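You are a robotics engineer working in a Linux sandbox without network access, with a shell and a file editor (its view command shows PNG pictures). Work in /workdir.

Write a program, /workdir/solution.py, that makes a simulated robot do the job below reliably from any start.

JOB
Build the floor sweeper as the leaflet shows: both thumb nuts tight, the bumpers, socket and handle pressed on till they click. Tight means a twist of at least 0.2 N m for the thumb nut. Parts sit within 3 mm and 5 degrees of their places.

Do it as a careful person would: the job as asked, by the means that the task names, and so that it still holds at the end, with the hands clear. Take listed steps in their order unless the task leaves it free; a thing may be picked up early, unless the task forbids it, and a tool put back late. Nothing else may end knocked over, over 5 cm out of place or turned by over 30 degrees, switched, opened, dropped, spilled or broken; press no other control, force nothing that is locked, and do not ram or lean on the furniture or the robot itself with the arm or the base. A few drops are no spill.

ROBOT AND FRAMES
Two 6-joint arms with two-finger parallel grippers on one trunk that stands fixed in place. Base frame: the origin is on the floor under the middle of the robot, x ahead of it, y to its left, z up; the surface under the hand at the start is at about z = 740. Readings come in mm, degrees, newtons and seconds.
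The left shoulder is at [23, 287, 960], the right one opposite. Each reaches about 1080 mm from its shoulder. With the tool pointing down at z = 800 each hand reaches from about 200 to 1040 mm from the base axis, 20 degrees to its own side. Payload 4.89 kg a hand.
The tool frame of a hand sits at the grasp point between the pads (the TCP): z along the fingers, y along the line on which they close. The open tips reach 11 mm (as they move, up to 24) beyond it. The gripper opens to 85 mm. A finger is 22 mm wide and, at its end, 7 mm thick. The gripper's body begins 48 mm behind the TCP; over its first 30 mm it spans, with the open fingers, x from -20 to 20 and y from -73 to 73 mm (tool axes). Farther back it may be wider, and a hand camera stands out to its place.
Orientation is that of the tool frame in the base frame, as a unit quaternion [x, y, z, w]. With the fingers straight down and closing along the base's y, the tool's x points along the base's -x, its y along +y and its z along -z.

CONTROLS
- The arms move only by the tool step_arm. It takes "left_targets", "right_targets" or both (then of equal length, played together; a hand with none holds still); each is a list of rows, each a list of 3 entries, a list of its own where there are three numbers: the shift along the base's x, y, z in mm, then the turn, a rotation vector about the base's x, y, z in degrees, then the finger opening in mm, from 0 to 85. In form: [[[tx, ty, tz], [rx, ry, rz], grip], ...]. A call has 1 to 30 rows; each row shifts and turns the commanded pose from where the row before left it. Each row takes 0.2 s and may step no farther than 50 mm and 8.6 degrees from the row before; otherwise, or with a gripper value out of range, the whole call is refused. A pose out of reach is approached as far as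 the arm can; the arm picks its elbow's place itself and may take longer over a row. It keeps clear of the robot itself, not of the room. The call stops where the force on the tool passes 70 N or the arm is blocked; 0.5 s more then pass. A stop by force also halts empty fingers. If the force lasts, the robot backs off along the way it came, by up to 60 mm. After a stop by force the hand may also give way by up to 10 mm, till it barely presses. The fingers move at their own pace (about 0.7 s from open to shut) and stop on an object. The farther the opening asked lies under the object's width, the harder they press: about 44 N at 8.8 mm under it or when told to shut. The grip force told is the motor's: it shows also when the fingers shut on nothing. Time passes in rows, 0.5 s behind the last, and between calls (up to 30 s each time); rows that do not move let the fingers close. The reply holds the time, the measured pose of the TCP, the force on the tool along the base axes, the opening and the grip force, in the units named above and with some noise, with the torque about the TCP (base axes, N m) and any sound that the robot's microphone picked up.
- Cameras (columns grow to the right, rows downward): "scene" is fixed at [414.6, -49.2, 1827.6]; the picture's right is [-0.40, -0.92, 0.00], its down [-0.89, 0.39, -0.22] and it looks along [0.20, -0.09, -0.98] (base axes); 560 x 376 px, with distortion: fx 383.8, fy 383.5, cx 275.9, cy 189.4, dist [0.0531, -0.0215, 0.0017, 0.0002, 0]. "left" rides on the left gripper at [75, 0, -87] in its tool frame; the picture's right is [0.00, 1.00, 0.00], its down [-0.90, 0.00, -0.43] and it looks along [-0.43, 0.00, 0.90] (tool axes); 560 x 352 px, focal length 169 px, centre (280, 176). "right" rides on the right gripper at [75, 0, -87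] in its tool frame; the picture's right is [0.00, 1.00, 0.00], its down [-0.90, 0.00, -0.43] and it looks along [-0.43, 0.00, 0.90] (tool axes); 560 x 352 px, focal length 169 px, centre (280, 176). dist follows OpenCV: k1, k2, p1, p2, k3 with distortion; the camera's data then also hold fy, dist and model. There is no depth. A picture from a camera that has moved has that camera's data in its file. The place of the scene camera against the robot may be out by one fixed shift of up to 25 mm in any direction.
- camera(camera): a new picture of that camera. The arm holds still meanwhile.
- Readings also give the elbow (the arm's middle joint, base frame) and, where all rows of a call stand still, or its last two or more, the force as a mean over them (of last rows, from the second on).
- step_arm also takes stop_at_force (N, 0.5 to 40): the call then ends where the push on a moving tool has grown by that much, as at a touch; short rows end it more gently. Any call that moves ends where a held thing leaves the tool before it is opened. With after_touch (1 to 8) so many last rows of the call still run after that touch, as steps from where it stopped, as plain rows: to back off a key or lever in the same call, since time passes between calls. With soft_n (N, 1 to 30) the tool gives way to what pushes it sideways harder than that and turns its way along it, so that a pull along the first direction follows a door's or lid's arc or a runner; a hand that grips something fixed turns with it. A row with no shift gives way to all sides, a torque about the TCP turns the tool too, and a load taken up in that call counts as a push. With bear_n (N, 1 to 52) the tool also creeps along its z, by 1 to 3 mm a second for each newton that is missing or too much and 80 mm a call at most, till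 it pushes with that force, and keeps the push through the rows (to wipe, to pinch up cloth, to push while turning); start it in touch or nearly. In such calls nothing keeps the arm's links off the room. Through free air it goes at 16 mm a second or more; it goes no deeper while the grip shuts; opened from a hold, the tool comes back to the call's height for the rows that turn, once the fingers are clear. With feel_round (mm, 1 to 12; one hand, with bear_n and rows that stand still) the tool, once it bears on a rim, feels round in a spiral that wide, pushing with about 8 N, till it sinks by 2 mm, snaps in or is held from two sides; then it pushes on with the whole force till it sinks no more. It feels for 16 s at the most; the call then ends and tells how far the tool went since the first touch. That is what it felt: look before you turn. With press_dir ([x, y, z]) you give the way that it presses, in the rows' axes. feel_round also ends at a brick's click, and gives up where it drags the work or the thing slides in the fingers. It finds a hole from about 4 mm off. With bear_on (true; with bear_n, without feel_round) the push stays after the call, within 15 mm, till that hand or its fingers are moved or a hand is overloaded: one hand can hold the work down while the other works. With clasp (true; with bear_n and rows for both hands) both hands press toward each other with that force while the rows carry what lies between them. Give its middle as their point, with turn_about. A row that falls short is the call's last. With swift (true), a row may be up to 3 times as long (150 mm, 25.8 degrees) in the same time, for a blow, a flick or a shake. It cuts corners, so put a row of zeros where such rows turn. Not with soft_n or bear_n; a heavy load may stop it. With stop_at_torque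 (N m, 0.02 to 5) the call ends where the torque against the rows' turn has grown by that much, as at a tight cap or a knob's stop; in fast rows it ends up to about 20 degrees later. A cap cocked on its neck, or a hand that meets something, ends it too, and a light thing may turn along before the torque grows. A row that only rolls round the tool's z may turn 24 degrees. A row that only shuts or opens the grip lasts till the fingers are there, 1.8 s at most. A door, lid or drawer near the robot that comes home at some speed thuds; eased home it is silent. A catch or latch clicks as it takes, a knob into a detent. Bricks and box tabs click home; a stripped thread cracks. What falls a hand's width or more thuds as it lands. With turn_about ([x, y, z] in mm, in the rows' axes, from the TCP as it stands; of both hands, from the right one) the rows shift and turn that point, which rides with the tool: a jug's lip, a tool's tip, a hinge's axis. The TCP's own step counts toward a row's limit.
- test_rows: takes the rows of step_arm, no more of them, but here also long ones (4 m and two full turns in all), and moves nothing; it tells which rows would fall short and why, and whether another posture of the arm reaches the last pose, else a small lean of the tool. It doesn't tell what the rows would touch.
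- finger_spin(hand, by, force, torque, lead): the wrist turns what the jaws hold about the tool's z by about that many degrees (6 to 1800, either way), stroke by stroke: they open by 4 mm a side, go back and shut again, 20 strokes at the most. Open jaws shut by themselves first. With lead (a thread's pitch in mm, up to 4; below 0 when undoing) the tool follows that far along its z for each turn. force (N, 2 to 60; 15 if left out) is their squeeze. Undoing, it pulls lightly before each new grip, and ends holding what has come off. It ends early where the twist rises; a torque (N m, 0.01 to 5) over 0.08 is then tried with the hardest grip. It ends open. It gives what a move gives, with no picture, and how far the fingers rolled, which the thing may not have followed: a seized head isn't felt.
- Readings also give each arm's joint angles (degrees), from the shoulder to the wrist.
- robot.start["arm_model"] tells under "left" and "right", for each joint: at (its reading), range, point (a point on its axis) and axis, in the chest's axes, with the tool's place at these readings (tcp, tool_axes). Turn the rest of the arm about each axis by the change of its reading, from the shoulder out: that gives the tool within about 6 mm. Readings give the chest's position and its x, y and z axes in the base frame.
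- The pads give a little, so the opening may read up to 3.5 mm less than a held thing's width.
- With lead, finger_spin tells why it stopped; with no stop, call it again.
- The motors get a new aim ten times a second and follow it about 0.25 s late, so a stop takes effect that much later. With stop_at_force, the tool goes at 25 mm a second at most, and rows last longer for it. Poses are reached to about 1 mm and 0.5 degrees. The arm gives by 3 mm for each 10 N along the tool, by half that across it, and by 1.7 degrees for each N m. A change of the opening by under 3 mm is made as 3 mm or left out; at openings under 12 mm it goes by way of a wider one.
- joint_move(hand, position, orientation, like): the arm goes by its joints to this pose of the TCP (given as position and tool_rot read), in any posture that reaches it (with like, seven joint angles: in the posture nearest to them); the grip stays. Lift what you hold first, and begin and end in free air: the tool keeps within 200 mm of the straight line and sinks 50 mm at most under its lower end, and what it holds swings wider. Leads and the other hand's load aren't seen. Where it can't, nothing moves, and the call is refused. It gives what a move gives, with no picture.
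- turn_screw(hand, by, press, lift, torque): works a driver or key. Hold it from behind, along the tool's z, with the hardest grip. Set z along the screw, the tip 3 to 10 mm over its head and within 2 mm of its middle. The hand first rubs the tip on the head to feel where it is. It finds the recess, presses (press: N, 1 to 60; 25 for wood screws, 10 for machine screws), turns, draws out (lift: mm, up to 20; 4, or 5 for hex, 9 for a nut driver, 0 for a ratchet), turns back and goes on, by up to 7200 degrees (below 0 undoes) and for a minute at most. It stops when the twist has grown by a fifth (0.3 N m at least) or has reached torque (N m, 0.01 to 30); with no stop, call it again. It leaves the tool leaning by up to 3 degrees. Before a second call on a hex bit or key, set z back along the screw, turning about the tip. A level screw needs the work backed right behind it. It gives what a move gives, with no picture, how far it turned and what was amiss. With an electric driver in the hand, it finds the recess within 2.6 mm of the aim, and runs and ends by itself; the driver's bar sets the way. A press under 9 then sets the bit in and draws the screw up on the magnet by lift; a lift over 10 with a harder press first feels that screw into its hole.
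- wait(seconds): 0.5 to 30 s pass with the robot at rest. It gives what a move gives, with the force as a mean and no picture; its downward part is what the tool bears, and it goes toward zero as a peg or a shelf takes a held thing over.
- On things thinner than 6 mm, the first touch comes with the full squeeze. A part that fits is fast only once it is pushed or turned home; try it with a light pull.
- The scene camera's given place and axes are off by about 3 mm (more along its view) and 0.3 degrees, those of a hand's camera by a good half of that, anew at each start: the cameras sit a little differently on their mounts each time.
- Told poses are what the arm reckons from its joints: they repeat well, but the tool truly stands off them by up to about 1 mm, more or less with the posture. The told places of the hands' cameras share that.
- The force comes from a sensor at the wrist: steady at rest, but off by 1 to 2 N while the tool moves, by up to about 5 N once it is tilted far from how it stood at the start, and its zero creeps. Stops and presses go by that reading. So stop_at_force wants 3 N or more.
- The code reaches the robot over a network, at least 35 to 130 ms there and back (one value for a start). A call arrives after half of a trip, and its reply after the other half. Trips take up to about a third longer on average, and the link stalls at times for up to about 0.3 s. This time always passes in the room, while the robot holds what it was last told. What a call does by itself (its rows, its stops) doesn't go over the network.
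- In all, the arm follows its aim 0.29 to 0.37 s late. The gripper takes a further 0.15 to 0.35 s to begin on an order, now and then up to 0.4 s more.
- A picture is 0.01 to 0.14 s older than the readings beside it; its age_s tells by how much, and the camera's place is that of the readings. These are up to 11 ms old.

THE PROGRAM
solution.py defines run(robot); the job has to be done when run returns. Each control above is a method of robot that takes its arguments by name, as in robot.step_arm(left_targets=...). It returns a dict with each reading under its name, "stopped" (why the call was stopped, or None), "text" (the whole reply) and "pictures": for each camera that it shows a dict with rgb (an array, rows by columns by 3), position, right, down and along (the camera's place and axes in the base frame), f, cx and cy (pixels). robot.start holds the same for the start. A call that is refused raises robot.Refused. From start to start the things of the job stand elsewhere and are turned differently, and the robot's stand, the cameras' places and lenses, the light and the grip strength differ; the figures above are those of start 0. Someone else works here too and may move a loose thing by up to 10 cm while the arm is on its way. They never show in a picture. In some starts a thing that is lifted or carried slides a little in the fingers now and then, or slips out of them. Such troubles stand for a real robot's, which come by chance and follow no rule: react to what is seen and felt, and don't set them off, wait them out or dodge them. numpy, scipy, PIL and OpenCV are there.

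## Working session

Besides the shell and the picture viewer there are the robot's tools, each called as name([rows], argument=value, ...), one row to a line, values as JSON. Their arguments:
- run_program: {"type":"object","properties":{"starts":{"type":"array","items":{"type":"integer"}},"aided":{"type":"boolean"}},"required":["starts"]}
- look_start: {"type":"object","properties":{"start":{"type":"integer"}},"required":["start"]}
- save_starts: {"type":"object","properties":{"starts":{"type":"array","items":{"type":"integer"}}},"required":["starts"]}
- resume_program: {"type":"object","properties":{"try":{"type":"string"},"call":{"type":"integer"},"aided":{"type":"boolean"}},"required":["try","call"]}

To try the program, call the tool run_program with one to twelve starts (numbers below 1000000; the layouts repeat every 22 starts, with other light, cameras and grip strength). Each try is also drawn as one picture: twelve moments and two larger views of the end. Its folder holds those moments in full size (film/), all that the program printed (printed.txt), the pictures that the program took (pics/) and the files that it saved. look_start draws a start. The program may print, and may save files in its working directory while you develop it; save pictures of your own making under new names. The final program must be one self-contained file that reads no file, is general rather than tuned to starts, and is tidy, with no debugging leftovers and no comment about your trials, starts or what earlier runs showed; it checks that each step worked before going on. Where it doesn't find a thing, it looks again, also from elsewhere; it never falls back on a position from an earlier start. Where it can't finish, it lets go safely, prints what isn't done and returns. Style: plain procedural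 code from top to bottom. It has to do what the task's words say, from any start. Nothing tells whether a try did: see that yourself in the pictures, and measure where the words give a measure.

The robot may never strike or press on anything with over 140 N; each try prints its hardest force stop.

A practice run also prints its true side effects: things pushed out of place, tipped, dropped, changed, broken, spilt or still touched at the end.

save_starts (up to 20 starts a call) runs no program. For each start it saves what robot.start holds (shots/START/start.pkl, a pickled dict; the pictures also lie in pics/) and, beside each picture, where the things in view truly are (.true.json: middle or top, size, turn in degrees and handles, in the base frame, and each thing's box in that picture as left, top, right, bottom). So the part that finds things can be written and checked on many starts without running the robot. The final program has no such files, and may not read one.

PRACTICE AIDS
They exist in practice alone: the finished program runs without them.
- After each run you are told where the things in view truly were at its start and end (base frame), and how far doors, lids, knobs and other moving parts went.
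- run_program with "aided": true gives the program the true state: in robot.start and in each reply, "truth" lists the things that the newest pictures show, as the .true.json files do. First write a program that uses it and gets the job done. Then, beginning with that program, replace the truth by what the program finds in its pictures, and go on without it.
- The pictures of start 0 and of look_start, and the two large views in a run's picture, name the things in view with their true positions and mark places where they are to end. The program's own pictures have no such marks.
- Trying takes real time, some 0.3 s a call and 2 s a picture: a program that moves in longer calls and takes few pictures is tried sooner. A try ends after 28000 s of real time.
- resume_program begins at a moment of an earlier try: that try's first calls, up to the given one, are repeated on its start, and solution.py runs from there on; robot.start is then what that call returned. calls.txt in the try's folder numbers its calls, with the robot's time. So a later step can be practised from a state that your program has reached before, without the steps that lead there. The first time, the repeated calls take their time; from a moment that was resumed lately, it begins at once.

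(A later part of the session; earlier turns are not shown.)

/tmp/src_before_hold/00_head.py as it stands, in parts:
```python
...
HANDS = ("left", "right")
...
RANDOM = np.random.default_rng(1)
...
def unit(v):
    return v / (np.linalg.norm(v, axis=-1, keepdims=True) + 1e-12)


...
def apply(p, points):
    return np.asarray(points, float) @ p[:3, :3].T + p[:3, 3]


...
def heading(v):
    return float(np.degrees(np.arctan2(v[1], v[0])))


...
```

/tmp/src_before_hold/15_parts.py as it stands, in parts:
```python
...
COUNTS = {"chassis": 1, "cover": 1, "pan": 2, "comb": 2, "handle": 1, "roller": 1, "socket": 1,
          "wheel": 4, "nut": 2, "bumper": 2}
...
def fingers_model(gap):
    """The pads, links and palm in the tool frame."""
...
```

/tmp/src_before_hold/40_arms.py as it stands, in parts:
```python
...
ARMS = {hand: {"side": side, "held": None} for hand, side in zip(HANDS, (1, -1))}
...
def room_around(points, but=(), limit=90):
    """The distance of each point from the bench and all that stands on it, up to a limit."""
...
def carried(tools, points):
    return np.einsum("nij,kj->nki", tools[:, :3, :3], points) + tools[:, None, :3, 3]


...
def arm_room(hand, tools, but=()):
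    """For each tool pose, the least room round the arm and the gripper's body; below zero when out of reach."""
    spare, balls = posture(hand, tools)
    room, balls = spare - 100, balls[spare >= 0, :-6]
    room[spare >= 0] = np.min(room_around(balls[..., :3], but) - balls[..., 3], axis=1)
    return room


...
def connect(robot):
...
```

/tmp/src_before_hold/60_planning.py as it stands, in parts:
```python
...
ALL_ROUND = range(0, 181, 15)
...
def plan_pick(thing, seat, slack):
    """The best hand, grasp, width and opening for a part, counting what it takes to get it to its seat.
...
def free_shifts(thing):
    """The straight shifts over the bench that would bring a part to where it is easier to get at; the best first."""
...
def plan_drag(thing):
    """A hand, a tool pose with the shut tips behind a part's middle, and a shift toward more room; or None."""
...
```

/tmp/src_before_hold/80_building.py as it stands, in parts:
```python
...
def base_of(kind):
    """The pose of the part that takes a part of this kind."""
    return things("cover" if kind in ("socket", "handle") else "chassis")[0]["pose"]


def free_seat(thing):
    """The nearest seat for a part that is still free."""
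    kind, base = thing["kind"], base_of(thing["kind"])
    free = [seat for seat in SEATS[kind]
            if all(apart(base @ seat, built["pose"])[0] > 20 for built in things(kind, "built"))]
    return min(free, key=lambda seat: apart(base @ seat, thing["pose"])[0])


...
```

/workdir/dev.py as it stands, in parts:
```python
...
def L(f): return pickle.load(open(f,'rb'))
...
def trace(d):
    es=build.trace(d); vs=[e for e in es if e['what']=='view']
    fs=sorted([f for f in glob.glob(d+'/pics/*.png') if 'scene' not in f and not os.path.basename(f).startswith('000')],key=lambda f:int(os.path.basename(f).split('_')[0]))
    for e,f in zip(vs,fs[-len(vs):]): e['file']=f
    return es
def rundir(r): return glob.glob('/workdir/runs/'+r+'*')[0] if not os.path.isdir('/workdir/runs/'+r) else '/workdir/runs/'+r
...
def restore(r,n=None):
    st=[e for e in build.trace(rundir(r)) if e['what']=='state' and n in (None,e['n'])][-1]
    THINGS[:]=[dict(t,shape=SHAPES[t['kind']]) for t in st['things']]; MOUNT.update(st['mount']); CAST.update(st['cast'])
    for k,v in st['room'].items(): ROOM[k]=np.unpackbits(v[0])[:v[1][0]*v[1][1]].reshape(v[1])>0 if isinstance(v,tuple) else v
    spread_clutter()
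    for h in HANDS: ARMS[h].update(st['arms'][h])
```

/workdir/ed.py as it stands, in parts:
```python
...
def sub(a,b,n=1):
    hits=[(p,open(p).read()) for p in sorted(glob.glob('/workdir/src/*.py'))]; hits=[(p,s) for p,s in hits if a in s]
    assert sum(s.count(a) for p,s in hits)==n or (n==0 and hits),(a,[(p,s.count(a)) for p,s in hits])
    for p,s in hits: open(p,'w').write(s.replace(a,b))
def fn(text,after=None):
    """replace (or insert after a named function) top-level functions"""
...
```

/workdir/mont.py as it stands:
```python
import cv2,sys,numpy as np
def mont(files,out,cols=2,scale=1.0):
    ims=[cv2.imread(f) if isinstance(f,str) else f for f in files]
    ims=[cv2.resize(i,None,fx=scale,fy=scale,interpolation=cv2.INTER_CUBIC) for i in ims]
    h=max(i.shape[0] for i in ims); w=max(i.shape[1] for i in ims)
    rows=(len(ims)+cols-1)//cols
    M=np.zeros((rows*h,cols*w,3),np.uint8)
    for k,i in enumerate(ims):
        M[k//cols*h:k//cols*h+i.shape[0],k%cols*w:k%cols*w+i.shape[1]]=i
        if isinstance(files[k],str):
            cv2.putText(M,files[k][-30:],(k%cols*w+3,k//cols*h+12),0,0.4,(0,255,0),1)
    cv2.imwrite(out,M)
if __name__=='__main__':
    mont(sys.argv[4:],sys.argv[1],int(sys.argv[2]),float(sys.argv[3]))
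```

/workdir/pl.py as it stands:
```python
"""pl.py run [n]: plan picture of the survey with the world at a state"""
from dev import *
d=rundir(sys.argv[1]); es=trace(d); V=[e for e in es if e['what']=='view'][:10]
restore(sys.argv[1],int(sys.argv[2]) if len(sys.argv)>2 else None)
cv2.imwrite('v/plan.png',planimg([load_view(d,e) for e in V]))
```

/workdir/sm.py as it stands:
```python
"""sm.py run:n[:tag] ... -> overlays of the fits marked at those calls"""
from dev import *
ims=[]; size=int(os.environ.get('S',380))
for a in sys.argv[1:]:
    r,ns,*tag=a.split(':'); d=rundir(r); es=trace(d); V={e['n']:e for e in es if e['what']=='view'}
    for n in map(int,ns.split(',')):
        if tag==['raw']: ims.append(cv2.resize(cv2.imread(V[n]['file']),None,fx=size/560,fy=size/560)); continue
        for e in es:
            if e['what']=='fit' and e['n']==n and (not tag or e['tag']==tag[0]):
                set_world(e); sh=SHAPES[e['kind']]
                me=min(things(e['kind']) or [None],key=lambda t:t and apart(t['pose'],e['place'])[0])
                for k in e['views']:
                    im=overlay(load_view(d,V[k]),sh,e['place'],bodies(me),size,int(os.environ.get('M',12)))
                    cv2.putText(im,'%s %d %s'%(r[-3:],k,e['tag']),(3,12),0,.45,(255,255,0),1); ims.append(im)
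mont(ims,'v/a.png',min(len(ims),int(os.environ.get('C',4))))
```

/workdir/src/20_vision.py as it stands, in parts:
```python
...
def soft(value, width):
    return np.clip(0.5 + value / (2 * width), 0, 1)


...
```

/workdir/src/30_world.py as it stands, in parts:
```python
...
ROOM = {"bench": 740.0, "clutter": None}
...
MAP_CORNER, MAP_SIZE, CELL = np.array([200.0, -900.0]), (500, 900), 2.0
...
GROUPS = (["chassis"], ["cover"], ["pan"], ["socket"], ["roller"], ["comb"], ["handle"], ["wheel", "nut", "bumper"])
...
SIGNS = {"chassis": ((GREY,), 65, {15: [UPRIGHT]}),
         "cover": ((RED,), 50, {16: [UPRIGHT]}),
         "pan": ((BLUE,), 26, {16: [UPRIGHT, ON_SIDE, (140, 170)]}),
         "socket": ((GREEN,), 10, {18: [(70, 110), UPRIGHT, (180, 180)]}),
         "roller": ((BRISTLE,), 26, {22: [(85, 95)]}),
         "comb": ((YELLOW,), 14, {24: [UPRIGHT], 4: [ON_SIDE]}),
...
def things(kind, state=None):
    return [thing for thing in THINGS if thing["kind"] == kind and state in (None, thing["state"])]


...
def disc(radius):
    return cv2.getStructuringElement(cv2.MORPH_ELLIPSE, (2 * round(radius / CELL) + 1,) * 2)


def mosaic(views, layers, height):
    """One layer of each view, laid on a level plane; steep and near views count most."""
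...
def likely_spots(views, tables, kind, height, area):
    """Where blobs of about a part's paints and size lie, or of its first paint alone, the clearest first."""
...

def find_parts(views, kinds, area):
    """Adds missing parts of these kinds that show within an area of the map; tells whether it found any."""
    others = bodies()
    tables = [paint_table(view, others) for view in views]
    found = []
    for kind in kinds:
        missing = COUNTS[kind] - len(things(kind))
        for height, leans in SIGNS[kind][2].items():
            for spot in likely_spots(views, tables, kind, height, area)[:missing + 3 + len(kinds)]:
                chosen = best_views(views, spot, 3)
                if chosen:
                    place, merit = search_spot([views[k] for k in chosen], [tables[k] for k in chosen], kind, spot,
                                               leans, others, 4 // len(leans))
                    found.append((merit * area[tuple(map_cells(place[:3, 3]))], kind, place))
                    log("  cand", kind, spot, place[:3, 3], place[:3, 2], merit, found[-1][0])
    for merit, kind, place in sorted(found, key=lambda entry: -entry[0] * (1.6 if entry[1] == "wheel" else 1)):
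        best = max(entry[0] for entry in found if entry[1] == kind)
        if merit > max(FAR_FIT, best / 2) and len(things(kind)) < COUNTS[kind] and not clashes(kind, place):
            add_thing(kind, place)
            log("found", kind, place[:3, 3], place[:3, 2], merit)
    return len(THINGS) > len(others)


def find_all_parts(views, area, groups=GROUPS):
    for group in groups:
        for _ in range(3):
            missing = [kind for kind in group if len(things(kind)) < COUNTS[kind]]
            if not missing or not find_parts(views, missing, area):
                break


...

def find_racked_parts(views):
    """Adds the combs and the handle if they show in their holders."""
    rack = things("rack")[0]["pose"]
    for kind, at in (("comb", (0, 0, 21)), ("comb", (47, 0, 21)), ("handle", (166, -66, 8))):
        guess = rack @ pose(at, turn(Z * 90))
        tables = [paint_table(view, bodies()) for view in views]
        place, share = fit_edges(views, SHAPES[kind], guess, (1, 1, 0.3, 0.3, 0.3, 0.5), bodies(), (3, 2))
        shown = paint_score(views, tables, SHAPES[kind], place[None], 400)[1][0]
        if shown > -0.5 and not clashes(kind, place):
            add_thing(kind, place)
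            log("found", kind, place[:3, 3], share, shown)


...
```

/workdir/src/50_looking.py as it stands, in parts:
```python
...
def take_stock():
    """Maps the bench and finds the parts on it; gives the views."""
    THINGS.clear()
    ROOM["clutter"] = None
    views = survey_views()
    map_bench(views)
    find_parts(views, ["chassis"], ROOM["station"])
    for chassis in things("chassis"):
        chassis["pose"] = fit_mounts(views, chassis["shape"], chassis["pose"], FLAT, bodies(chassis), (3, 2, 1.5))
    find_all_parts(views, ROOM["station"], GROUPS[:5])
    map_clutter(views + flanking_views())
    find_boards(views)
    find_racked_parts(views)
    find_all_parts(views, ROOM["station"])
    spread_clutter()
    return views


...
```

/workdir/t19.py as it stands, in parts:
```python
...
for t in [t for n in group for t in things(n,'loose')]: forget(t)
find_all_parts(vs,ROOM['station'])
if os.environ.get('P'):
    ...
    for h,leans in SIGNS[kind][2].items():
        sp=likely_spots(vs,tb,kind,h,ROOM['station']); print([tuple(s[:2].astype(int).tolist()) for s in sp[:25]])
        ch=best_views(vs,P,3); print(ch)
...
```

```bash
cd /workdir && cat src/60_planning.py src/70_handling.py
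```

```text
# ---------------------------------------------------------------- choosing grasps

# A pinch: a point of the part, the line on which the fingers close, the way they point, how far that may
# swing about the line, the width between the pads, and how far the tips may reach past the point.
ALL_ROUND = range(0, 181, 15)
PINCHES = {
    "roller": [((0, 0, 0), Y, X, (0, -20, 20, -40, 40), 36.4, (8, 5))],
    "wheel": [((13, 0, 0), Z, -X, (0,), 12.6, (5,)), ((0, 0, 0), Y, Z, ALL_ROUND, 38, (7, 4))],
    "comb": [((0, 0, 8), Y, -Z, (0, -15, 15), 3.1, (4, 0.5))]
            + [((x, 0, 0), Z, Y, (0, 180), 26, (0.7,)) for x in (-42, 42)],
    "pan": [((0, 0, 27), Y, -Z, (0, -15, 15, -30, 30), 6, (8, 4))]
           + [((x, y, 10), Z, -Y * np.sign(y), (0,), 20, (6,)) for x in (-42, 42) for y in (-13, 13)]
           + [((0, 0, 8), Y, Z, (0,), 34.4, (5,))],
    "cover": [((0, 0, 27), turn(Z * yaw) @ X, -Z, (0,), 31.4, (8,)) for yaw in range(0, 180, 30)],
    "nut": [((0, 0, 2), Y, -Z, ALL_ROUND, 26.8, (5, 2.5))],
    "bumper": [((0, 0, 0), Y, Z, ALL_ROUND, 27.2, (3.5, 1))],
    "socket": [((0, 0, 12), Y, -Z, ALL_ROUND, 24.2, (7, 4))],
    "handle": [((0, 0, 190), Y, -Z, (0, 20), 22.4, (14,)), ((0, 0, 145), Y, -Z, (60,), 22.4, (5,))],
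}
# A fit: how far above its seat a part first meets anything, from what height it may fall home,
# and how far the tool may lean.
FITS = {"roller": (10, 5, 45), "wheel": (14, 3, 40), "comb": (15, 10, 30), "pan": (20, 8, 40), "cover": (31, 2, 30),
        "nut": (14.5, 0, 9), "bumper": (11, 4, 35), "socket": (18, 8, 62), "handle": (24, 0, 65)}
REVERSIBLE = ("roller", "wheel", "bumper")
FASTENED = ("nut", "bumper", "socket", "handle")
STAND_OFF = 45.0


@functools.cache
def grasps_of(kind):
    """All the ways to hold a part: a cost, a width, and tool poses in its frame that are alike by its roundness."""
    spins = np.array([pose(rotation=turn(Z * spin)) for spin in (range(0, 360, 10) if kind in ROUND else [0])])
    grasps = []
    for point, closing, pointing, swings, width, depths in PINCHES[kind]:
        for swing, depth, side in itertools.product(swings, depths, (1, -1)):
            along = turn(closing * swing) @ pointing
            axes = np.column_stack([np.cross(side * closing, along), side * closing, along])
            tool = pose(point + along * (depth - tip_of(width)), axes)
            grasps.append(((depths[0] - depth) / 4 + abs(swing) / 10 * (kind not in ROUND), width, spins @ tool))
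    return grasps


def pose_cost(hand, tools):
    """How awkward tool poses are; infinite out of reach."""
    spare = posture(hand, tools)[0]
    cost = 3 * (1 + tools[:, 2, 2]) + 0.5 * (roll_of(hand, tools) / ROLL_LIMIT) ** 4 + 5 / np.maximum(spare, 1)
    return np.where(spare > 0, cost, np.inf)


def room_cost(room):
    return np.where(room > 0.4, np.maximum(0, 2 / (np.abs(room) + 0.5) - 0.2), np.inf)


def plan_placing(hand, thing, hold, width, seat):
    """The best way to put a part on its seat: a cost, the part's pose there, and the height for letting go."""
    kind = thing["kind"]
    entry, fall, lean = FITS[kind]
    turns = itertools.product((0, 180) if kind in REVERSIBLE else [0], range(0, 360, 10 if kind in ROUND else 180))
    places = np.array([seat @ pose(rotation=turn(X * flip) @ turn(Z * spin)) for flip, spin in turns])
    tools = places @ inverse(hold)
    costs = np.where(-tools[:, 2, 2] > np.cos(np.radians(lean)), pose_cost(hand, tools), np.inf)
    best, rises = (np.inf, None, None), np.arange(fall + 1.0)
    for k in np.argsort(costs):
        if costs[k] + 0.05 >= best[0]:
            break
        way = np.array([shifted(tools[k], Z * rise) for rise in (*rises, entry + 40)])
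        room = clearance(hand, way, width + 5, [thing], fine=True, alone=True)
        total = costs[k] + rises / 5 + room_cost(np.minimum(room[:-1], room[-1]))
        if total.min() < best[0]:
            best = (total.min(), places[k], rises[total.argmin()])
    return best


def meeting_pose(giver, taker_tool, spot):
    """A pose of the giving hand in which both tools slope down alike; the taker's tool is given in its frame."""
    across = unit(Z - taker_tool[:3, 2])
    down = unit(Z + taker_tool[:3, 2] - 0.01 * (X - across * across[0]))
    side = -ARMS[giver]["side"] * Y
    return pose(spot, np.column_stack([side, -Z, np.cross(Z, side)]) @ np.array([across, down, np.cross(across, down)]))


def plan_handover(kind, hold, width, onward_costs):
    """The best grasp with which the other hand can take a part over: a cost, a width and a pose in the part's frame."""
    best = (np.inf, None, None)
    for (cost, span, grasps), onward in sorted(zip(grasps_of(kind), onward_costs), key=lambda pair: pair[0][0] + pair[1]):
        if cost + onward + 0.5 < best[0]:
            tools = hold @ grasps
            costs = np.where(tools[:, 2, 2] > -0.8, cost + onward + np.abs(tools[:, 2, 2] + 0.5), np.inf)
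            costs += room_cost(room_between_hands(tools, span + 4, width + 4) - 1)
            if costs.min() < best[0]:
                best = (costs.min(), span, grasps[costs.argmin()])
    return best


def placing_costs(hand, thing, seat):
    return [plan_placing(hand, thing, inverse(grasps[0]), width, seat)[0] for _, width, grasps in grasps_of(thing["kind"])]


def spot_merits(margin, *but):
    """How well each cell of the map suits a part: by the room round it, up to a margin, and by how handy it lies."""
    taken = footprints(bodies(*but, *(arm["held"] for arm in ARMS.values())), 0) | (ROOM["height"] > 0)
    room = ndimage.distance_transform_edt(ROOM["station"] & ROOM["top"] & ~taken) * CELL
    merit = np.minimum(room, margin) - np.linalg.norm(map_points(0)[..., :2] - [560, 0], axis=2) / 8
    return np.where(ROOM["station"] & ROOM["top"], merit, -np.inf)


def plan_pick(thing, seat, slack):
    """The best hand, grasp, width and opening for a part, counting what it takes to get it to its seat.

    Slack is how far the fingers may brush other things. Gives None where the fingers can't get at the part.
    """
    kind, ways, best = thing["kind"], [], (np.inf, None)
    direct = {hand: placing_costs(hand, thing, seat) for hand in HANDS}
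    for hand in HANDS:
        for (cost, width, grasps), onward in zip(grasps_of(kind), direct[hand]):
            grasps = grasps[(thing["pose"] @ grasps)[:, 2, 2] < -0.3]
            if len(grasps):
                if onward == np.inf:
                    onward = min(10, 2.5 + plan_handover(kind, inverse(grasps[0]), width, direct[other(hand)])[0])
                ways.append((cost + onward + 0.3 * (hand != nearest_hand(middle_of(thing))), hand, grasps, width))
    for skew in [0] + [1, 1.5, 2] * 3:
        options = []
        for cost, hand, grasps, width in ways:
            spread = skew * 2.5 * (FLAT_PINCH if width < 15 else ROUND_PINCH) * [1, 0, 0.3, 1, 0.4, 1]
            grasps = jostled(grasps, grasps @ pose(Z * (tip_of(width) - 5)), spread)
            costs = cost + skew + pose_cost(hand, thing["pose"] @ grasps)
            costs += RANDOM.uniform(0, thing["tries"] - 1, len(grasps))
            options += [(total, hand, grasp, width) for total, grasp in zip(costs, grasps)]
        for cost, hand, grasp, width in sorted(options, key=lambda option: option[0]):
            if cost + 0.05 >= best[0]:
                break
            tool = thing["pose"] @ grasp
            rise = np.array([tool, shifted(tool, Z * 25)])
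            shut = slack + clearance(hand, rise, width, [thing], fine=True, alone=True).min()
            way = np.array([backed(tool, back) for back in (0, 10, 25, STAND_OFF)])
            for play, extra in ((14, 0), (7, 0.6)):
                if cost + extra + room_cost(shut) < best[0]:
                    room = min(shut, slack + clearance(hand, way, width + play, [thing], fine=True, alone=True).min())
                    room = min(room, room_between(hand, way, width + play, parked(other(hand)), 85).min())
                    if cost + extra + room_cost(room) < best[0]:
                        best = (cost + extra + room_cost(room), (hand, grasp, width, width + play))
                        log("   pick option", hand, cost, best[0], skew, slack, width, play, room, tool[:3, 2])
    return best[1]


def free_shifts(thing):
    """The straight shifts over the bench that would bring a part to where it is easier to get at; the best first."""
    middle, points = middle_of(thing), apply(thing["pose"], thing["shape"]["hull"][::4])
    points[:, 2] = np.maximum(points[:, 2], points[:, 2].min() + 3)
    need, merits = np.clip(room_around(points, [thing]).min(), -3, 0) - 0.5, spot_merits(50, thing)
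    tools, shifts = random_tools(400, 22) @ pose(-Z * 20), []
    for yaw, far in [(0, 0), *itertools.product(range(0, 360, 10), (20, 35, 60, 90, 120))]:
        steps = turn(Z * yaw) @ X * np.arange(0, far + 1, 5)[:, None]
        end = middle + steps[-1]
        if not far or room_around(points + steps[:, None], [thing]).min() > need:
            access = np.mean(arm_room(nearest_hand(end), pose(end) @ tools) > 5)
            shifts.append((merits[tuple(map_cells(end))] + 150 * np.sqrt(access) - far / 6, steps[-1]))
    return [shift for merit, shift in sorted(shifts, key=lambda entry: -entry[0]) if merit > shifts[0][0]]


def plan_drag(thing):
    """A hand, a tool pose with the shut tips behind a part's middle, and a shift toward more room; or None."""
    middle = middle_of(thing)
    for shift, hand in itertools.product(free_shifts(thing), (nearest_hand(middle), other(nearest_hand(middle)))):
        tools = random_tools(15000, 30)
        corners = carried(tools, np.array([[x, y, tip_of(0)] for x in (-11, 11) for y in (-7.5, 7.5)]))
        leading = np.exp(corners @ (unit(shift) - Z) / 5)[..., None]
        leading /= leading.sum(axis=1, keepdims=True)
        spot = middle - unit(shift) * 0.6 * np.median(thing["shape"]["half"])
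        tools[:, :3, 3] = spot - np.sum(corners * leading, axis=1)
        tools[:, 2, 3] = spot[2] - corners[..., 2].min(axis=1)
        tools = tools[np.argsort(pose_cost(hand, tools) + 2 * leading.max(axis=(1, 2)))]
        way = np.array([pose(by) for by in (0 * Z, shift, 35 * Z, shift + 35 * Z, shift / 3, shift / 1.5)])
        for move in way:
            tools = tools[arm_room(hand, move @ tools, [thing]) > 2]
        for tool in tools[:300]:
            if clearance(hand, way @ tool, 0, [thing], fine=True, alone=True).min() > 2:
                log("drag", hand, len(tools), shift, tool[:3, 2], tool[:3, 0])
                return hand, tool, shift
    return None


# ---------------------------------------------------------------- handling

def take(hand, thing, grasp, width):
    """From the stand-off: looks once more, moves in and shuts the fingers on a part."""
    arm, view = ARMS[hand], snap(hand)
    twin = ARMS[other(hand)]
    others = bodies(thing) + [(fingers_model(round(twin["gap"])), twin["tool"])]
    place, merit = fit_and_rate([view], [paint_table(view, others[-1:])], thing["shape"], thing["pose"],
                                (0.7, 0.7, 0.4, 0.6, 0.6, 0.6), others, (3, 2, 1.5))
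    log("take", thing["kind"], offset_of(place, thing["pose"]), merit)
    mark("take", [view], thing["kind"], place)
    if merit < (FAR_FIT if twin["held"] or thing["tries"] > 1 else GOOD_FIT):
        require(twin["held"], f"the {thing['kind']} is not where it was")
        place = thing["pose"]
    goal = place @ grasp
    glide(hand, [backed(goal, 32)])
    if feel(hand, goal, 6):
        settle(hand, goal)
    require(apart(arm["tool"], goal)[0] < 2.5, f"the fingers met something on the way to the {thing['kind']}")
    set_fingers(hand, 0)
    if abs(arm["gap"] - width + 1) > 4:
        set_fingers(hand, width + 14)
        raise RuntimeError(f"the fingers did not shut on the {thing['kind']} as planned")
    miss = offset_of(inverse(goal) @ arm["tool"], np.eye(4)) * [1, 0, 1, 0, 1, 0]
    arm.update(held=thing, hold=inverse(grasp @ nudged(np.eye(4), miss)), width=width, merit=0.0)


def let_go(hand, play=5):
    arm = ARMS[hand]
    arm["held"] = None
    set_fingers(hand, arm["width"] + play)


def draw_out(thing):
    """Draws a hemmed-in part into the open with the finger tips; tells whether there was a way to."""
    plan = plan_drag(thing)
    if plan is None:
        return False
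    hand, tool, shift = plan
    park(other(hand))
    if not travel(hand, shifted(tool, Z * 35), 0):
        return False
    set_fingers(hand, 0)
    feel(hand, tool, 3, 2.5)
    start = ARMS[hand]["tool"]
    log("drag touch", start[2, 3] - tool[2, 3], ARMS[hand]["force"])
    feel(hand, shifted(ARMS[hand]["aim"], shift), 9)
    thing.update(pose=shifted(thing["pose"], (ARMS[hand]["tool"] - start)[:3, 3] * [1, 1, 0]), astray=True)
    lift(hand, tool[2, 3] + 35 - start[2, 3])
    return True


def pick_up(thing, seat):
    """Lifts a part off the bench; gives the hand that holds it."""
    kind = thing["kind"]
    thing.update(tries=thing["tries"] + 1, astray=False)
    plan = plan_pick(thing, seat, 0)
    if plan is None:
        require(thing["tries"] % 3 == 0 or not draw_out(thing), f"the {kind} had to be drawn into the open first")
        plan = plan_pick(thing, seat, 2)
    require(plan, f"the fingers can't get at the {kind}")
    hand, grasp, width, opening = plan
    park(other(hand))
    require(travel(hand, backed(thing["pose"] @ grasp, STAND_OFF), opening), f"no way leads to the {kind}")
    take(hand, thing, grasp, width)
    lift(hand, 30)
    check_hold(hand, snap(hand))
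    return hand


def free_spots(margin):
    """Points of the bench in reach of both hands, those with much room round them first."""
    return map_points(0)[::10, ::10].reshape(-1, 3)[np.argsort(-spot_merits(margin)[::10, ::10], axis=None)]


def over_bare_bench(hand):
    """Carries a part to a little above a free spot, the tool leaning as it does or, failing that, less."""
    arm = ARMS[hand]
    shape = arm["held"]["shape"]
    spots = free_spots(shape["radius"] + 50)[:40]
    for righting in (0, 0.5, 1):
        tool = pose(rotation=turn(righting * turn_of(turn_onto(arm["tool"][:3, 2], -Z)))) @ arm["tool"]
        corners = apply(tool @ arm["hold"], shape["corners"])
        foot = inverse(pose([*corners.mean(axis=0)[:2], corners[:, 2].min() - 35])) @ tool
        goals = (pose(spot, turn(Z * yaw)) @ foot for spot in spots for yaw in (0, 45, -45, 90, -90, 180))
        roomy = (goal for goal in goals if clearance(hand, goal[None], arm["gap"], laden=True)[0] > 20
                 and arm_room(hand, shifted(goal, -Z * 35)[None])[0] > 10)
        if any(travel(hand, goal) for goal in itertools.islice(roomy, 3)):
            return
    raise RuntimeError("no way leads to a free spot")


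def hand_over(giver, seat):
    """Passes a part to the other hand, so that it is held in a way that suits its seat."""
    taker, arm = other(giver), ARMS[giver]
    thing = arm["held"]
    _, width, grasp = plan_handover(thing["kind"], arm["hold"], arm["width"], placing_costs(taker, thing, seat))
    if grasp is None:
        put_down(giver)
        raise RuntimeError(f"the {thing['kind']} has to be taken anew")
    for attempt, spot in enumerate(np.repeat(free_spots(60)[:50], 6, axis=0)):
        tool = meeting_pose(giver, arm["hold"] @ grasp, spot + Z * RANDOM.uniform(70, 90 + 2 * attempt))
        tool = nudged(tool, RANDOM.normal(size=6) * min(attempt, 20))
        way = np.array([backed(tool @ arm["hold"] @ grasp, back) for back in (0, STAND_OFF)])
        about = jostled(np.tile(way, (15, 1, 1)), way[0], 3 - attempt / 100)
        if (clearance(giver, np.array([tool, backed(tool, STAND_OFF)]), arm["width"], laden=True, alone=True).min() > 20
                and clearance(taker, way, width + 14, alone=True).min() > 20 and posture(taker, about)[0].min() > 0
                and room_between(taker, way, width + 4, tool, arm["width"]).min() > 0):
            break
    else:
        raise RuntimeError("the hands have no room to meet")
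    log("handover", attempt, tool[:3, 3], tool[:3, 2], way[0][:3, 2])
    require(travel(giver, tool), "no way leads to where the hands meet")
    check_hold(giver, snap(giver))
    require(travel(taker, backed(thing["pose"] @ grasp, STAND_OFF), width + 12), "no way leads to where the hands meet")
    take(taker, thing, grasp, width)
    let_go(giver, 10)
    glide(giver, [backed(arm["aim"], STAND_OFF)])
    check_hold(taker, snap(taker))
    return taker


def put_down(hand):
    """Lays a held part on a free spot of the bench."""
    over_bare_bench(hand)
    feel(hand, shifted(ARMS[hand]["aim"], -Z * 45), 4)
    let_go(hand, 14)
    glide(hand, [backed(ARMS[hand]["aim"], STAND_OFF)])
```

```bash
cd /workdir && cat > /tmp/p.py <<'E'
import sys; sys.path.insert(0,'/workdir')
from ed import *
fn('''def likely_spots(views, tables, kind, height, area, count):
    """Where the clearest blobs of about a part's size lie: of all its paints, and of its first paint alone."""
    (colours, size, _), cells = SIGNS[kind], []
    for chosen in sorted({colours, colours[:1]}, reverse=True):
        plan = mosaic(views, [soft(table[..., list(chosen)].max(axis=2) - 0.4, 0.2) for table in tables], height)
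        plan = area * cv2.morphologyEx(plan, cv2.MORPH_TOPHAT, np.ones((round(6 * size / CELL) | 1,) * 2, np.uint8))
        blobs = cv2.GaussianBlur(plan, (0, 0), size / CELL) - cv2.GaussianBlur(plan, (0, 0), 2 * size / CELL)
        peaks = np.argwhere((blobs == cv2.dilate(blobs, disc(size))) & (blobs > 0.008) & area)
        cells += [cell for cell in sorted(peaks, key=lambda cell: -blobs[tuple(cell)])[:count]
                  if all(np.linalg.norm(cell - known) * CELL > size for known in cells)]
    return [np.append(MAP_CORNER + cell * CELL, ROOM["bench"] + height) for cell in cells]
''')
sub('''likely_spots(views, tables, kind, height, area)[:missing + 3 + len(kinds)]''','''likely_spots(views, tables, kind, height, area, missing + 3 + len(kinds) + extra)''')
sub('''def find_parts(views, kinds, area):''','''def find_parts(views, kinds, area, extra=0):''')
fn('''def find_all_parts(views, groups=GROUPS, extra=0):
    """Adds the missing parts that show on the work place; extra is how many more blobs than usual are tried."""
    for group in groups:
        for _ in range(3):
            missing = [kind for kind in group if len(things(kind)) < COUNTS[kind]]
            if not missing or not find_parts(views, missing, ROOM["station"], extra):
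                break
''')
sub('find_all_parts(views, ROOM["station"], GROUPS[:5])','find_all_parts(views, GROUPS[:5])')
sub('''    find_racked_parts(views)
    find_all_parts(views, ROOM["station"])''','''    find_racked_parts(views)
    find_all_parts(views)''')
sub('''    find_all_parts(views, ROOM["station"])''','''    find_all_parts(views, extra=12 if thorough else 4)''')
E
python3 /tmp/p.py; sed -i "s/find_all_parts(vs,ROOM\['station'\])/find_all_parts(vs,extra=4)/; s/likely_spots(vs,tb,kind,h,ROOM\['station'\])/likely_spots(vs,tb,kind,h,ROOM['station'],8)/" t19.py; P=562,327,760 python3 t19.py 020_start56 250 272 wheel | tr -s ' ' | grep -v cand;  P=562,327,760 python3 t19.py 020_start56 300 367 wheel | tr -s ' ' | grep -v cand; python3 sm.py 020_start60:644:raw; grep -c . t15.py; cat t15.py
```

```text
found wheel [562.73 327.44 754.23] [0.38 0.21 0.9 ] 0.585380014290571
found bumper [778.77 -7.85 758.87] [0.55 0.21 0.8 ] 0.8042143019543134
found bumper [ 713.4 -178.67 753.31] [-0.5 -0.48 0.72] 0.8017287383628908
found nut [724.42 30.2 749.28] [-0.31 0.53 -0.79] 0.6442459605960739
found nut [ 619.88 -185.72 751.33] [ 0.3 0.55 -0.78] 0.6031200380977165
[(574, -568), (682, 540), (1052, 488), (510, 138), (480, 140), (480, 230), (508, 228), (566, 322), (1054, 516), (1056, 308), (1060, 374), (1060, 416), (830, 212), (934, 294)]
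[0, 4, 3]
[562.93 327.46 754.38] [0.36 0.21 0.91] 0.5922181424087495 0.9966887417218543
found wheel [562.3 326.73 754.39] [0.43 0.29 0.86] 0.5882028648342071
found bumper [777.74 -7.52 754.87] [0. 0.02 1. ] 0.8321518408679348
found bumper [ 713.27 -178.26 747.14] [ 0.02 -0.01 1. ] 0.8221635766071634
found nut [723.6 32.52 752.98] [-0.27 -0.48 -0.83] 0.4741853981028457
found nut [ 621.01 -182.21 752.99] [-0.22 -0.58 -0.79] 0.4307913265634002
[(1042, 544), (1052, 408), (1048, 448), (566, 312), (678, 536), (1056, 54), (574, -566), (846, 550), (1054, 478), (552, 320), (1056, 310), (606, 542), (574, 556)]
[22, 21, 17]
[562.31 326.77 754.35] [0.43 0.29 0.86] 0.5859747272346002 0.7755102040816326
13
"""t15.py runs: stock vs truth"""
from dev import *
for d in [d for p in sys.argv[1:] for d in sorted(glob.glob('runs/'+p))]:
    es=build.trace(d); st=[e for e in es if e['what']=='state'][0]; T=truth_of([e for e in es if e['what']=='view' and e['n']<=26]); out=[]
    set_world(st); used=set()
    for t in T:
        k=NAMES.get(t['name'])
        if k:
            c=sorted((np.linalg.norm(middle_of(h)-t['centre']),id(h)) for h in things(k))
            if not c or c[0][0]>10: out.append('miss %s %s'%(k,np.round(t['centre'])))
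            else: used.add(c[0][1])
    out+=['false %s %s'%(h['kind'],middle_of(h).round()) for h in THINGS if h['state']!='fixed' and id(h) not in used and h['kind']!='handle']
    print(d[5:],len(THINGS),out)
```

View /workdir/v/a.png

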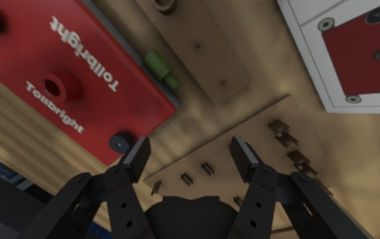

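```bash
cd /workdir && cat t6.py | head -30; cat > t20.py <<'E'
from dev import *
r=sys.argv[1]; kind=sys.argv[2]
class R: 
    start=L('shots/0/start.pkl')
    class Refused(Exception): pass
es=build.trace(rundir(r))
for h in HANDS: ARMS.setdefault(h,{})
connect(R)
restore(r)
t=things(kind,'loose')[0]; t['tries']=1
t0=time.time(); sh=free_shifts(t); print(len(sh),[s[:2].round() for s in sh[:8]],time.time()-t0)
pts=apply(t['pose'],t['shape']['hull'][::4]); pts[:,2]=np.maximum(pts[:,2],pts[:,2].min()+3); print('room',room_around(pts,[t]).min(), heading(things('chassis')[0]['pose'][:3,0]))
t0=time.time(); print(plan_drag(t),time.time()-t0)
t0=time.time(); print(plan_pick(t,base_of(kind)@free_seat(t),0),time.time()-t0)
E
python3 t20.py 020_start60 socket 2>&1 | tail -12
```

```text
from dev import *
import dev
restore(sys.argv[1]); kind=sys.argv[2]
th=max(things(kind,'loose'),key=lambda t:t['tries']); print(th['pose'][:3,3],th['pose'][:3,2])
res=[]
for hand in HANDS:
  for c,w,g in grasps_of(kind):
    tools=th['pose']@g; pc=pose_cost(hand,tools)
    for k in np.flatnonzero((pc<9)&(tools[:,2,2]<-.3)):
        t=tools[k:k+1]; balls=posture(hand,t)[1]; rb=room_around(balls[:,:-6,:3],[th])-balls[:,:-6,3]-4
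        pts=carried(t,fingers_model(round(w+7))['hull']); rf=room_around(pts,[th])
        res.append((round(min(rb.min(),rf.min()),1),hand,w,'ball %.1f'%rb.min(),rb.argmin(),balls[0,rb.argmin()],'fing %.1f'%rf.min(),pts[0,rf.argmin()],t[0,:3,2],t[0,:3,1],c))
for r in sorted(res,key=lambda r:-r[0])[:10]: print(*r)
8 [array([ -0., -90.]), array([10., 17.]), array([ 7., 19.]), array([ -0., -60.]), array([ 3., 20.]), array([13., 15.]), array([ 6., 34.]), array([ 10., -17.])] 1.1992685794830322
room -1.905609130859375 -88.76405998058702
None 9.652586698532104
None 21.227833032608032
```

```bash
cd /workdir && python3 t6.py 020_start60 socket 2>&1 | tr -s ' '| head -4; grep -n "def arm_room" -A32 src/40_arms.py; grep -n "def room_around" -A16 src/40_arms.py; python3 pl.py 020_start60
```

```text
[739.59 11.61 752.16] [0. 1. 0.]
-7.0 left 24.2 ball 19.0 6 [905.21 99.59 984.08 48. ] fing -7.0 [722.23 17.35 773.61] [-0.56 -0.26 -0.79] [ 0.81 -0. -0.58] 0.75
-7.3 left 24.2 ball 29.7 0 [780.78 135.96 837.96 31. ] fing -7.3 [720.1 18.39 773.92] [-0.42 -0.26 -0.87] [ 0.9 -0. -0.43] 0.75
-7.3 left 24.2 ball 19.0 6 [905.21 99.59 984.08 48. ] fing -7.3 [722.37 19.26 773.92] [-0.56 -0.26 -0.79] [-0.81 0. 0.58] 0.75
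167:def arm_room(hand, tools, but=()):
168-    """For each tool pose, the least room round the arm and the gripper's body; below zero when out of reach."""
169-    spare, balls = posture(hand, tools)
170-    room, balls = spare - 100, balls[spare >= 0, :-6]
171-    room[spare >= 0] = np.min(room_around(balls[..., :3], but) - balls[..., 3], axis=1)
172-    return room
173-
174-
175-def clearance(hand, tools, gap, but=(), fine=False, laden=False, alone=False):
176-    """For each tool pose, the least room round the fingers and the arm; below zero also when out of reach."""
177-    arm, twin = ARMS[hand], ARMS[other(hand)]
178-    room = arm_room(hand, tools, but) - (0 if fine else 4)
179-    if room.min() < -100:
180-        return np.minimum(room, -50)
181-    fingers = fingers_model(round(gap))
182-    points = [fingers["corners"], fingers["hull"][::9]]
183-    if fine:
184-        points.append(fingers["hull"][fingers["hull"][:, 2] > tip_of(gap) - 22])
185-    if laden and arm["held"]:
186-        points.append(apply(arm["hold"], arm["held"]["shape"]["hull"][::3]))
187-    room = np.minimum(room, room_around(carried(tools, np.vstack(points)), but, 10 if fine else 30).min(axis=1))
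188-    return room if alone else np.minimum(room, room_between(hand, tools, gap, twin["tool"], twin["gap"]))
189-
190-
191-def send(hand, tools, grip=None, **options):
192-    """Steps through tool poses, and gives the last reply."""
193-    arm = ARMS[hand]
194-    arm["grip"] = arm["grip"] if grip is None else float(np.clip(grip, 0, 85))
195-    for begin in range(0, len(tools), 30):
196-        require(not begin or np.all(np.less(apart(arm["tool"], tools[begin - 1]), (12, 4))), "the arm fell short")
197-        batch = list(tools[begin:begin + 30])
198-        steps = [offset_of(to, since) for since, to in zip([tools[begin - 1] if begin else arm["aim"]] + batch, batch)]
199-        rows = [[step[:3].tolist(), step[3:].tolist(), arm["grip"]] for step in steps]
118:def room_around(points, but=(), limit=90):
119-    """The distance of each point from the bench and all that stands on it, up to a limit."""
120-    flat = points.reshape(-1, 3)
121-    room = np.minimum(flat[:, 2] - ROOM["bench"], limit)
122-    if ROOM["clutter"] is not None:
123-        cells = (flat - [*MAP_CORNER, ROOM["bench"]]) / VOXEL
124-        room = np.minimum(room, ndimage.map_coordinates(ROOM["clutter"], cells.T, order=1, mode="nearest"))
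125-    squares = np.sum(flat * flat, axis=1)
126-    for shape, place in bodies(*but, *(arm["held"] for arm in ARMS.values())):
127-        middle = apply(place, shape["middle"])
128-        near = np.flatnonzero(squares - 2 * (flat @ middle) + middle @ middle < (shape["radius"] + limit) ** 2)
129-        local = apply(inverse(place), flat[near])
130-        beyond = np.linalg.norm(np.maximum(np.abs(local - shape["middle"]) - shape["half"], 0), axis=1)
131-        close = beyond < room[near]
132-        if close.any():
133-            exact = distance_to(shape, local[close])
134-            room[near[close]] = np.minimum(room[near[close]], np.maximum(exact, np.where(exact > 0, beyond[close], exact)))
```

View /workdir/v/plan.png

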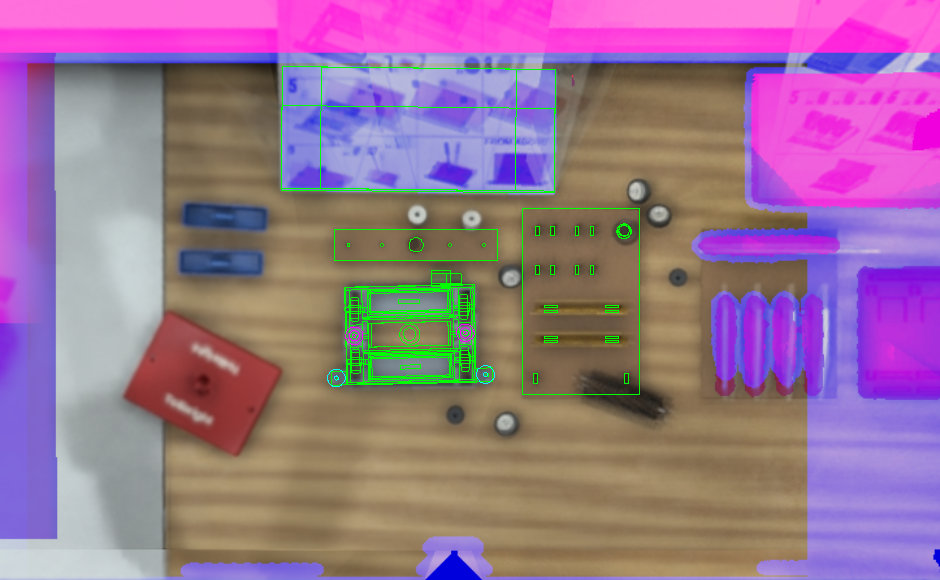

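```bash
cd /workdir && cat > /tmp/p.py <<'E'
import sys; sys.path.insert(0,'/workdir')
from ed import *
sub('''    "socket": [((0, 0, 12), Y, -Z, ALL_ROUND, 24.2, (7, 4))],''','''    "socket": [((0, 0, 12), Y, -Z, ALL_ROUND, 24.2, (7, 4)), ((0, 0, 0), Z, X, (0,), 46, (7, 3))],''')
sub('''        tools[:, :3, 3] = spot - np.sum(corners * leading, axis=1)
''','''        aside = RANDOM.uniform(-6, 6, len(tools))
        tools[:, :3, 3] = spot + np.outer(aside, unit(np.cross(Z, shift))) - np.sum(corners * leading, axis=1)
''')
sub('''2 * leading.max(axis=(1, 2)))]''','''2 * leading.max(axis=(1, 2)) + np.abs(aside) / 10)]''')
sub('''        for move in way:
            tools = tools[arm_room(hand, move @ tools, [thing]) > 2]
''','''        for move in way:
            tools = tools[arm_room(hand, move @ tools, [thing]) > 2][:3000]
            tools = tools[room_around(carried(move @ tools, fingers_model(0)["corners"]), [thing], 10).min(axis=1) > 2]
''')
E
python3 /tmp/p.py; python3 t20.py 020_start60 socket 2>&1 | tr -s ' '| grep -v '^ \[' | tail -12; W=170 ./lg 020_start62 440 | grep -v follow | grep -v under| grep -n -m1 -B14 -A24 'TROUBLE nut'
```

```text
8 [array([ -0., -90.]), array([10., 17.]), array([ 7., 19.]), array([ -0., -60.]), array([ 3., 20.]), array([13., 15.]), array([ 6., 34.]), array([ 10., -17.])] 0.9566950798034668
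room -1.905609130859375 -88.76405998058702
None 3.03981876373291
 pick option left 6.476361935592528 7.537664116157973 1.5 0 46 14 1.085662841796875 [-0.06 -0.02 -1. ]
 pick option left 6.5868541237601415 7.017130292917689 2 0 46 14 2.6732121534489863 [-0.06 0.01 -1. ]
('left', array([[ 0.79, 0.04, 0.62, -16.17],
1-[441 983s] hold cover [-0.18 -0.09 0.21 0.13 -0.06 -0.05] 0.77 0.79 0 False
2-[444 988s] hold cover [-0.18 0.12 -0.01 0.13 -0.05 0.02] 0.80 0.81 0 False
3-[447 993s] lowered cover [0. 0.] [-0.39 -0.02 0.14 0. 0.2 -0.1 ] 0 [ 0. -0.2 2.5]
4-[451 1001s] touch cover -1.04 [ 0. 0. -1.]
5-[452 1002s] STATE cover
6-[456 1009s] refind nut [829.88 12.76 755.59] [0. 0. 1.] (0.78 0.92) moved 6.94
7-[458 1015s] take nut [ 0.05 -0.23 -0.08 0.05 0.01 -0. ] 0.78
8:[465 1025s] TROUBLE nut the nut is no longer in the fingers
9-[469 1033s] refind nut [829.6 12.81 755.58] [-0. 0. 1.] (0.76 0.90) moved 3.62
10-[471 1041s] take nut [ 0.35 -0.09 -0.07 -0.01 0.03 0. ] 0.76
11-[479 1051s] hold nut [-0.25 -0.02 -0. 0.06 1.27 0. ] 0.59 0.67 0 True
12-[479 1051s] placing left 0.22 0.00
13-[481 1056s] hold nut [ 0.08 0.17 0.16 0.08 0.06 -0. ] 0.48 0.52 0 False
14-[484 1059s] hold nut [ 0.04 0.06 0.1 -0.02 -0.32 0. ] 0.45 0.47 0 False
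15-[488 1065s] lowered nut [0. 0.] [ 0.18 0.01 6.33 0.13 -0.07 0.1 ] 0 [-0.4 -0.1 0.6]
16-[493 1078s] touch cover -0.36 [ 0.21 0.15 -0.97]
17-[512 1259s] touch nut 0.16 [ 0. 0. -1.]
18-[513 1260s] STATE nut
19-[520 1284s] refind nut [950.97 325.08 747.61] [ 0. -0. 1.] (0.76 0.89) moved 1.87
20-[523 1298s] take nut [ 0.05 -0.08 -0.05 0.02 -0.02 0. ] 0.73
21-[531 1308s] hold nut [-0.12 0.11 -0.01 0.06 0.47 0. ] 0.56 0.61 0 True
22-[531 1308s] placing left 0.19 0.00
23-[533 1314s] hold nut [ 0.05 0.01 0.1 -0.08 0.81 0. ] 0.45 0.45 0 False
24-[536 1318s] hold nut [-0.03 -0. 0.06 -0.05 0.58 0. ] 0.51 0.51 0 False
25-[540 1323s] lowered nut [0. 0.] [-0.1 -0.22 12.07 -0.3 -0.07 -0.3 ] 0 [-0.3 -0.4 -1. ]
26-[541 1338s] felt round 5.97
27-[543 1339s] hold nut [-0.08 -0.02 -0.03 0.09 1.35 0. ] 0.49 0.52 0 False
28-[547 1345s] lowered nut [-0.66 0.61] [-0.13 0.18 9.77 0.13 0.2 -0.08] 0 [-0.1 0. 0.6]
29-[553 1362s] touch cover -0.46 [-0.23 0.12 -0.97]
30-[560 1373s] TROUBLE nut the fingers did not shut on the nut
31-[569 1396s] refind nut [514.47 36.58 796.06] [ 0.99 -0.16 -0. ] (0.06 0.10) moved 24.43
32-[573 1407s] refind nut [464.72 117.77 740.92] [ 0.26 -0.88 -0.39] (0.22 0.22) moved 1.90
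```

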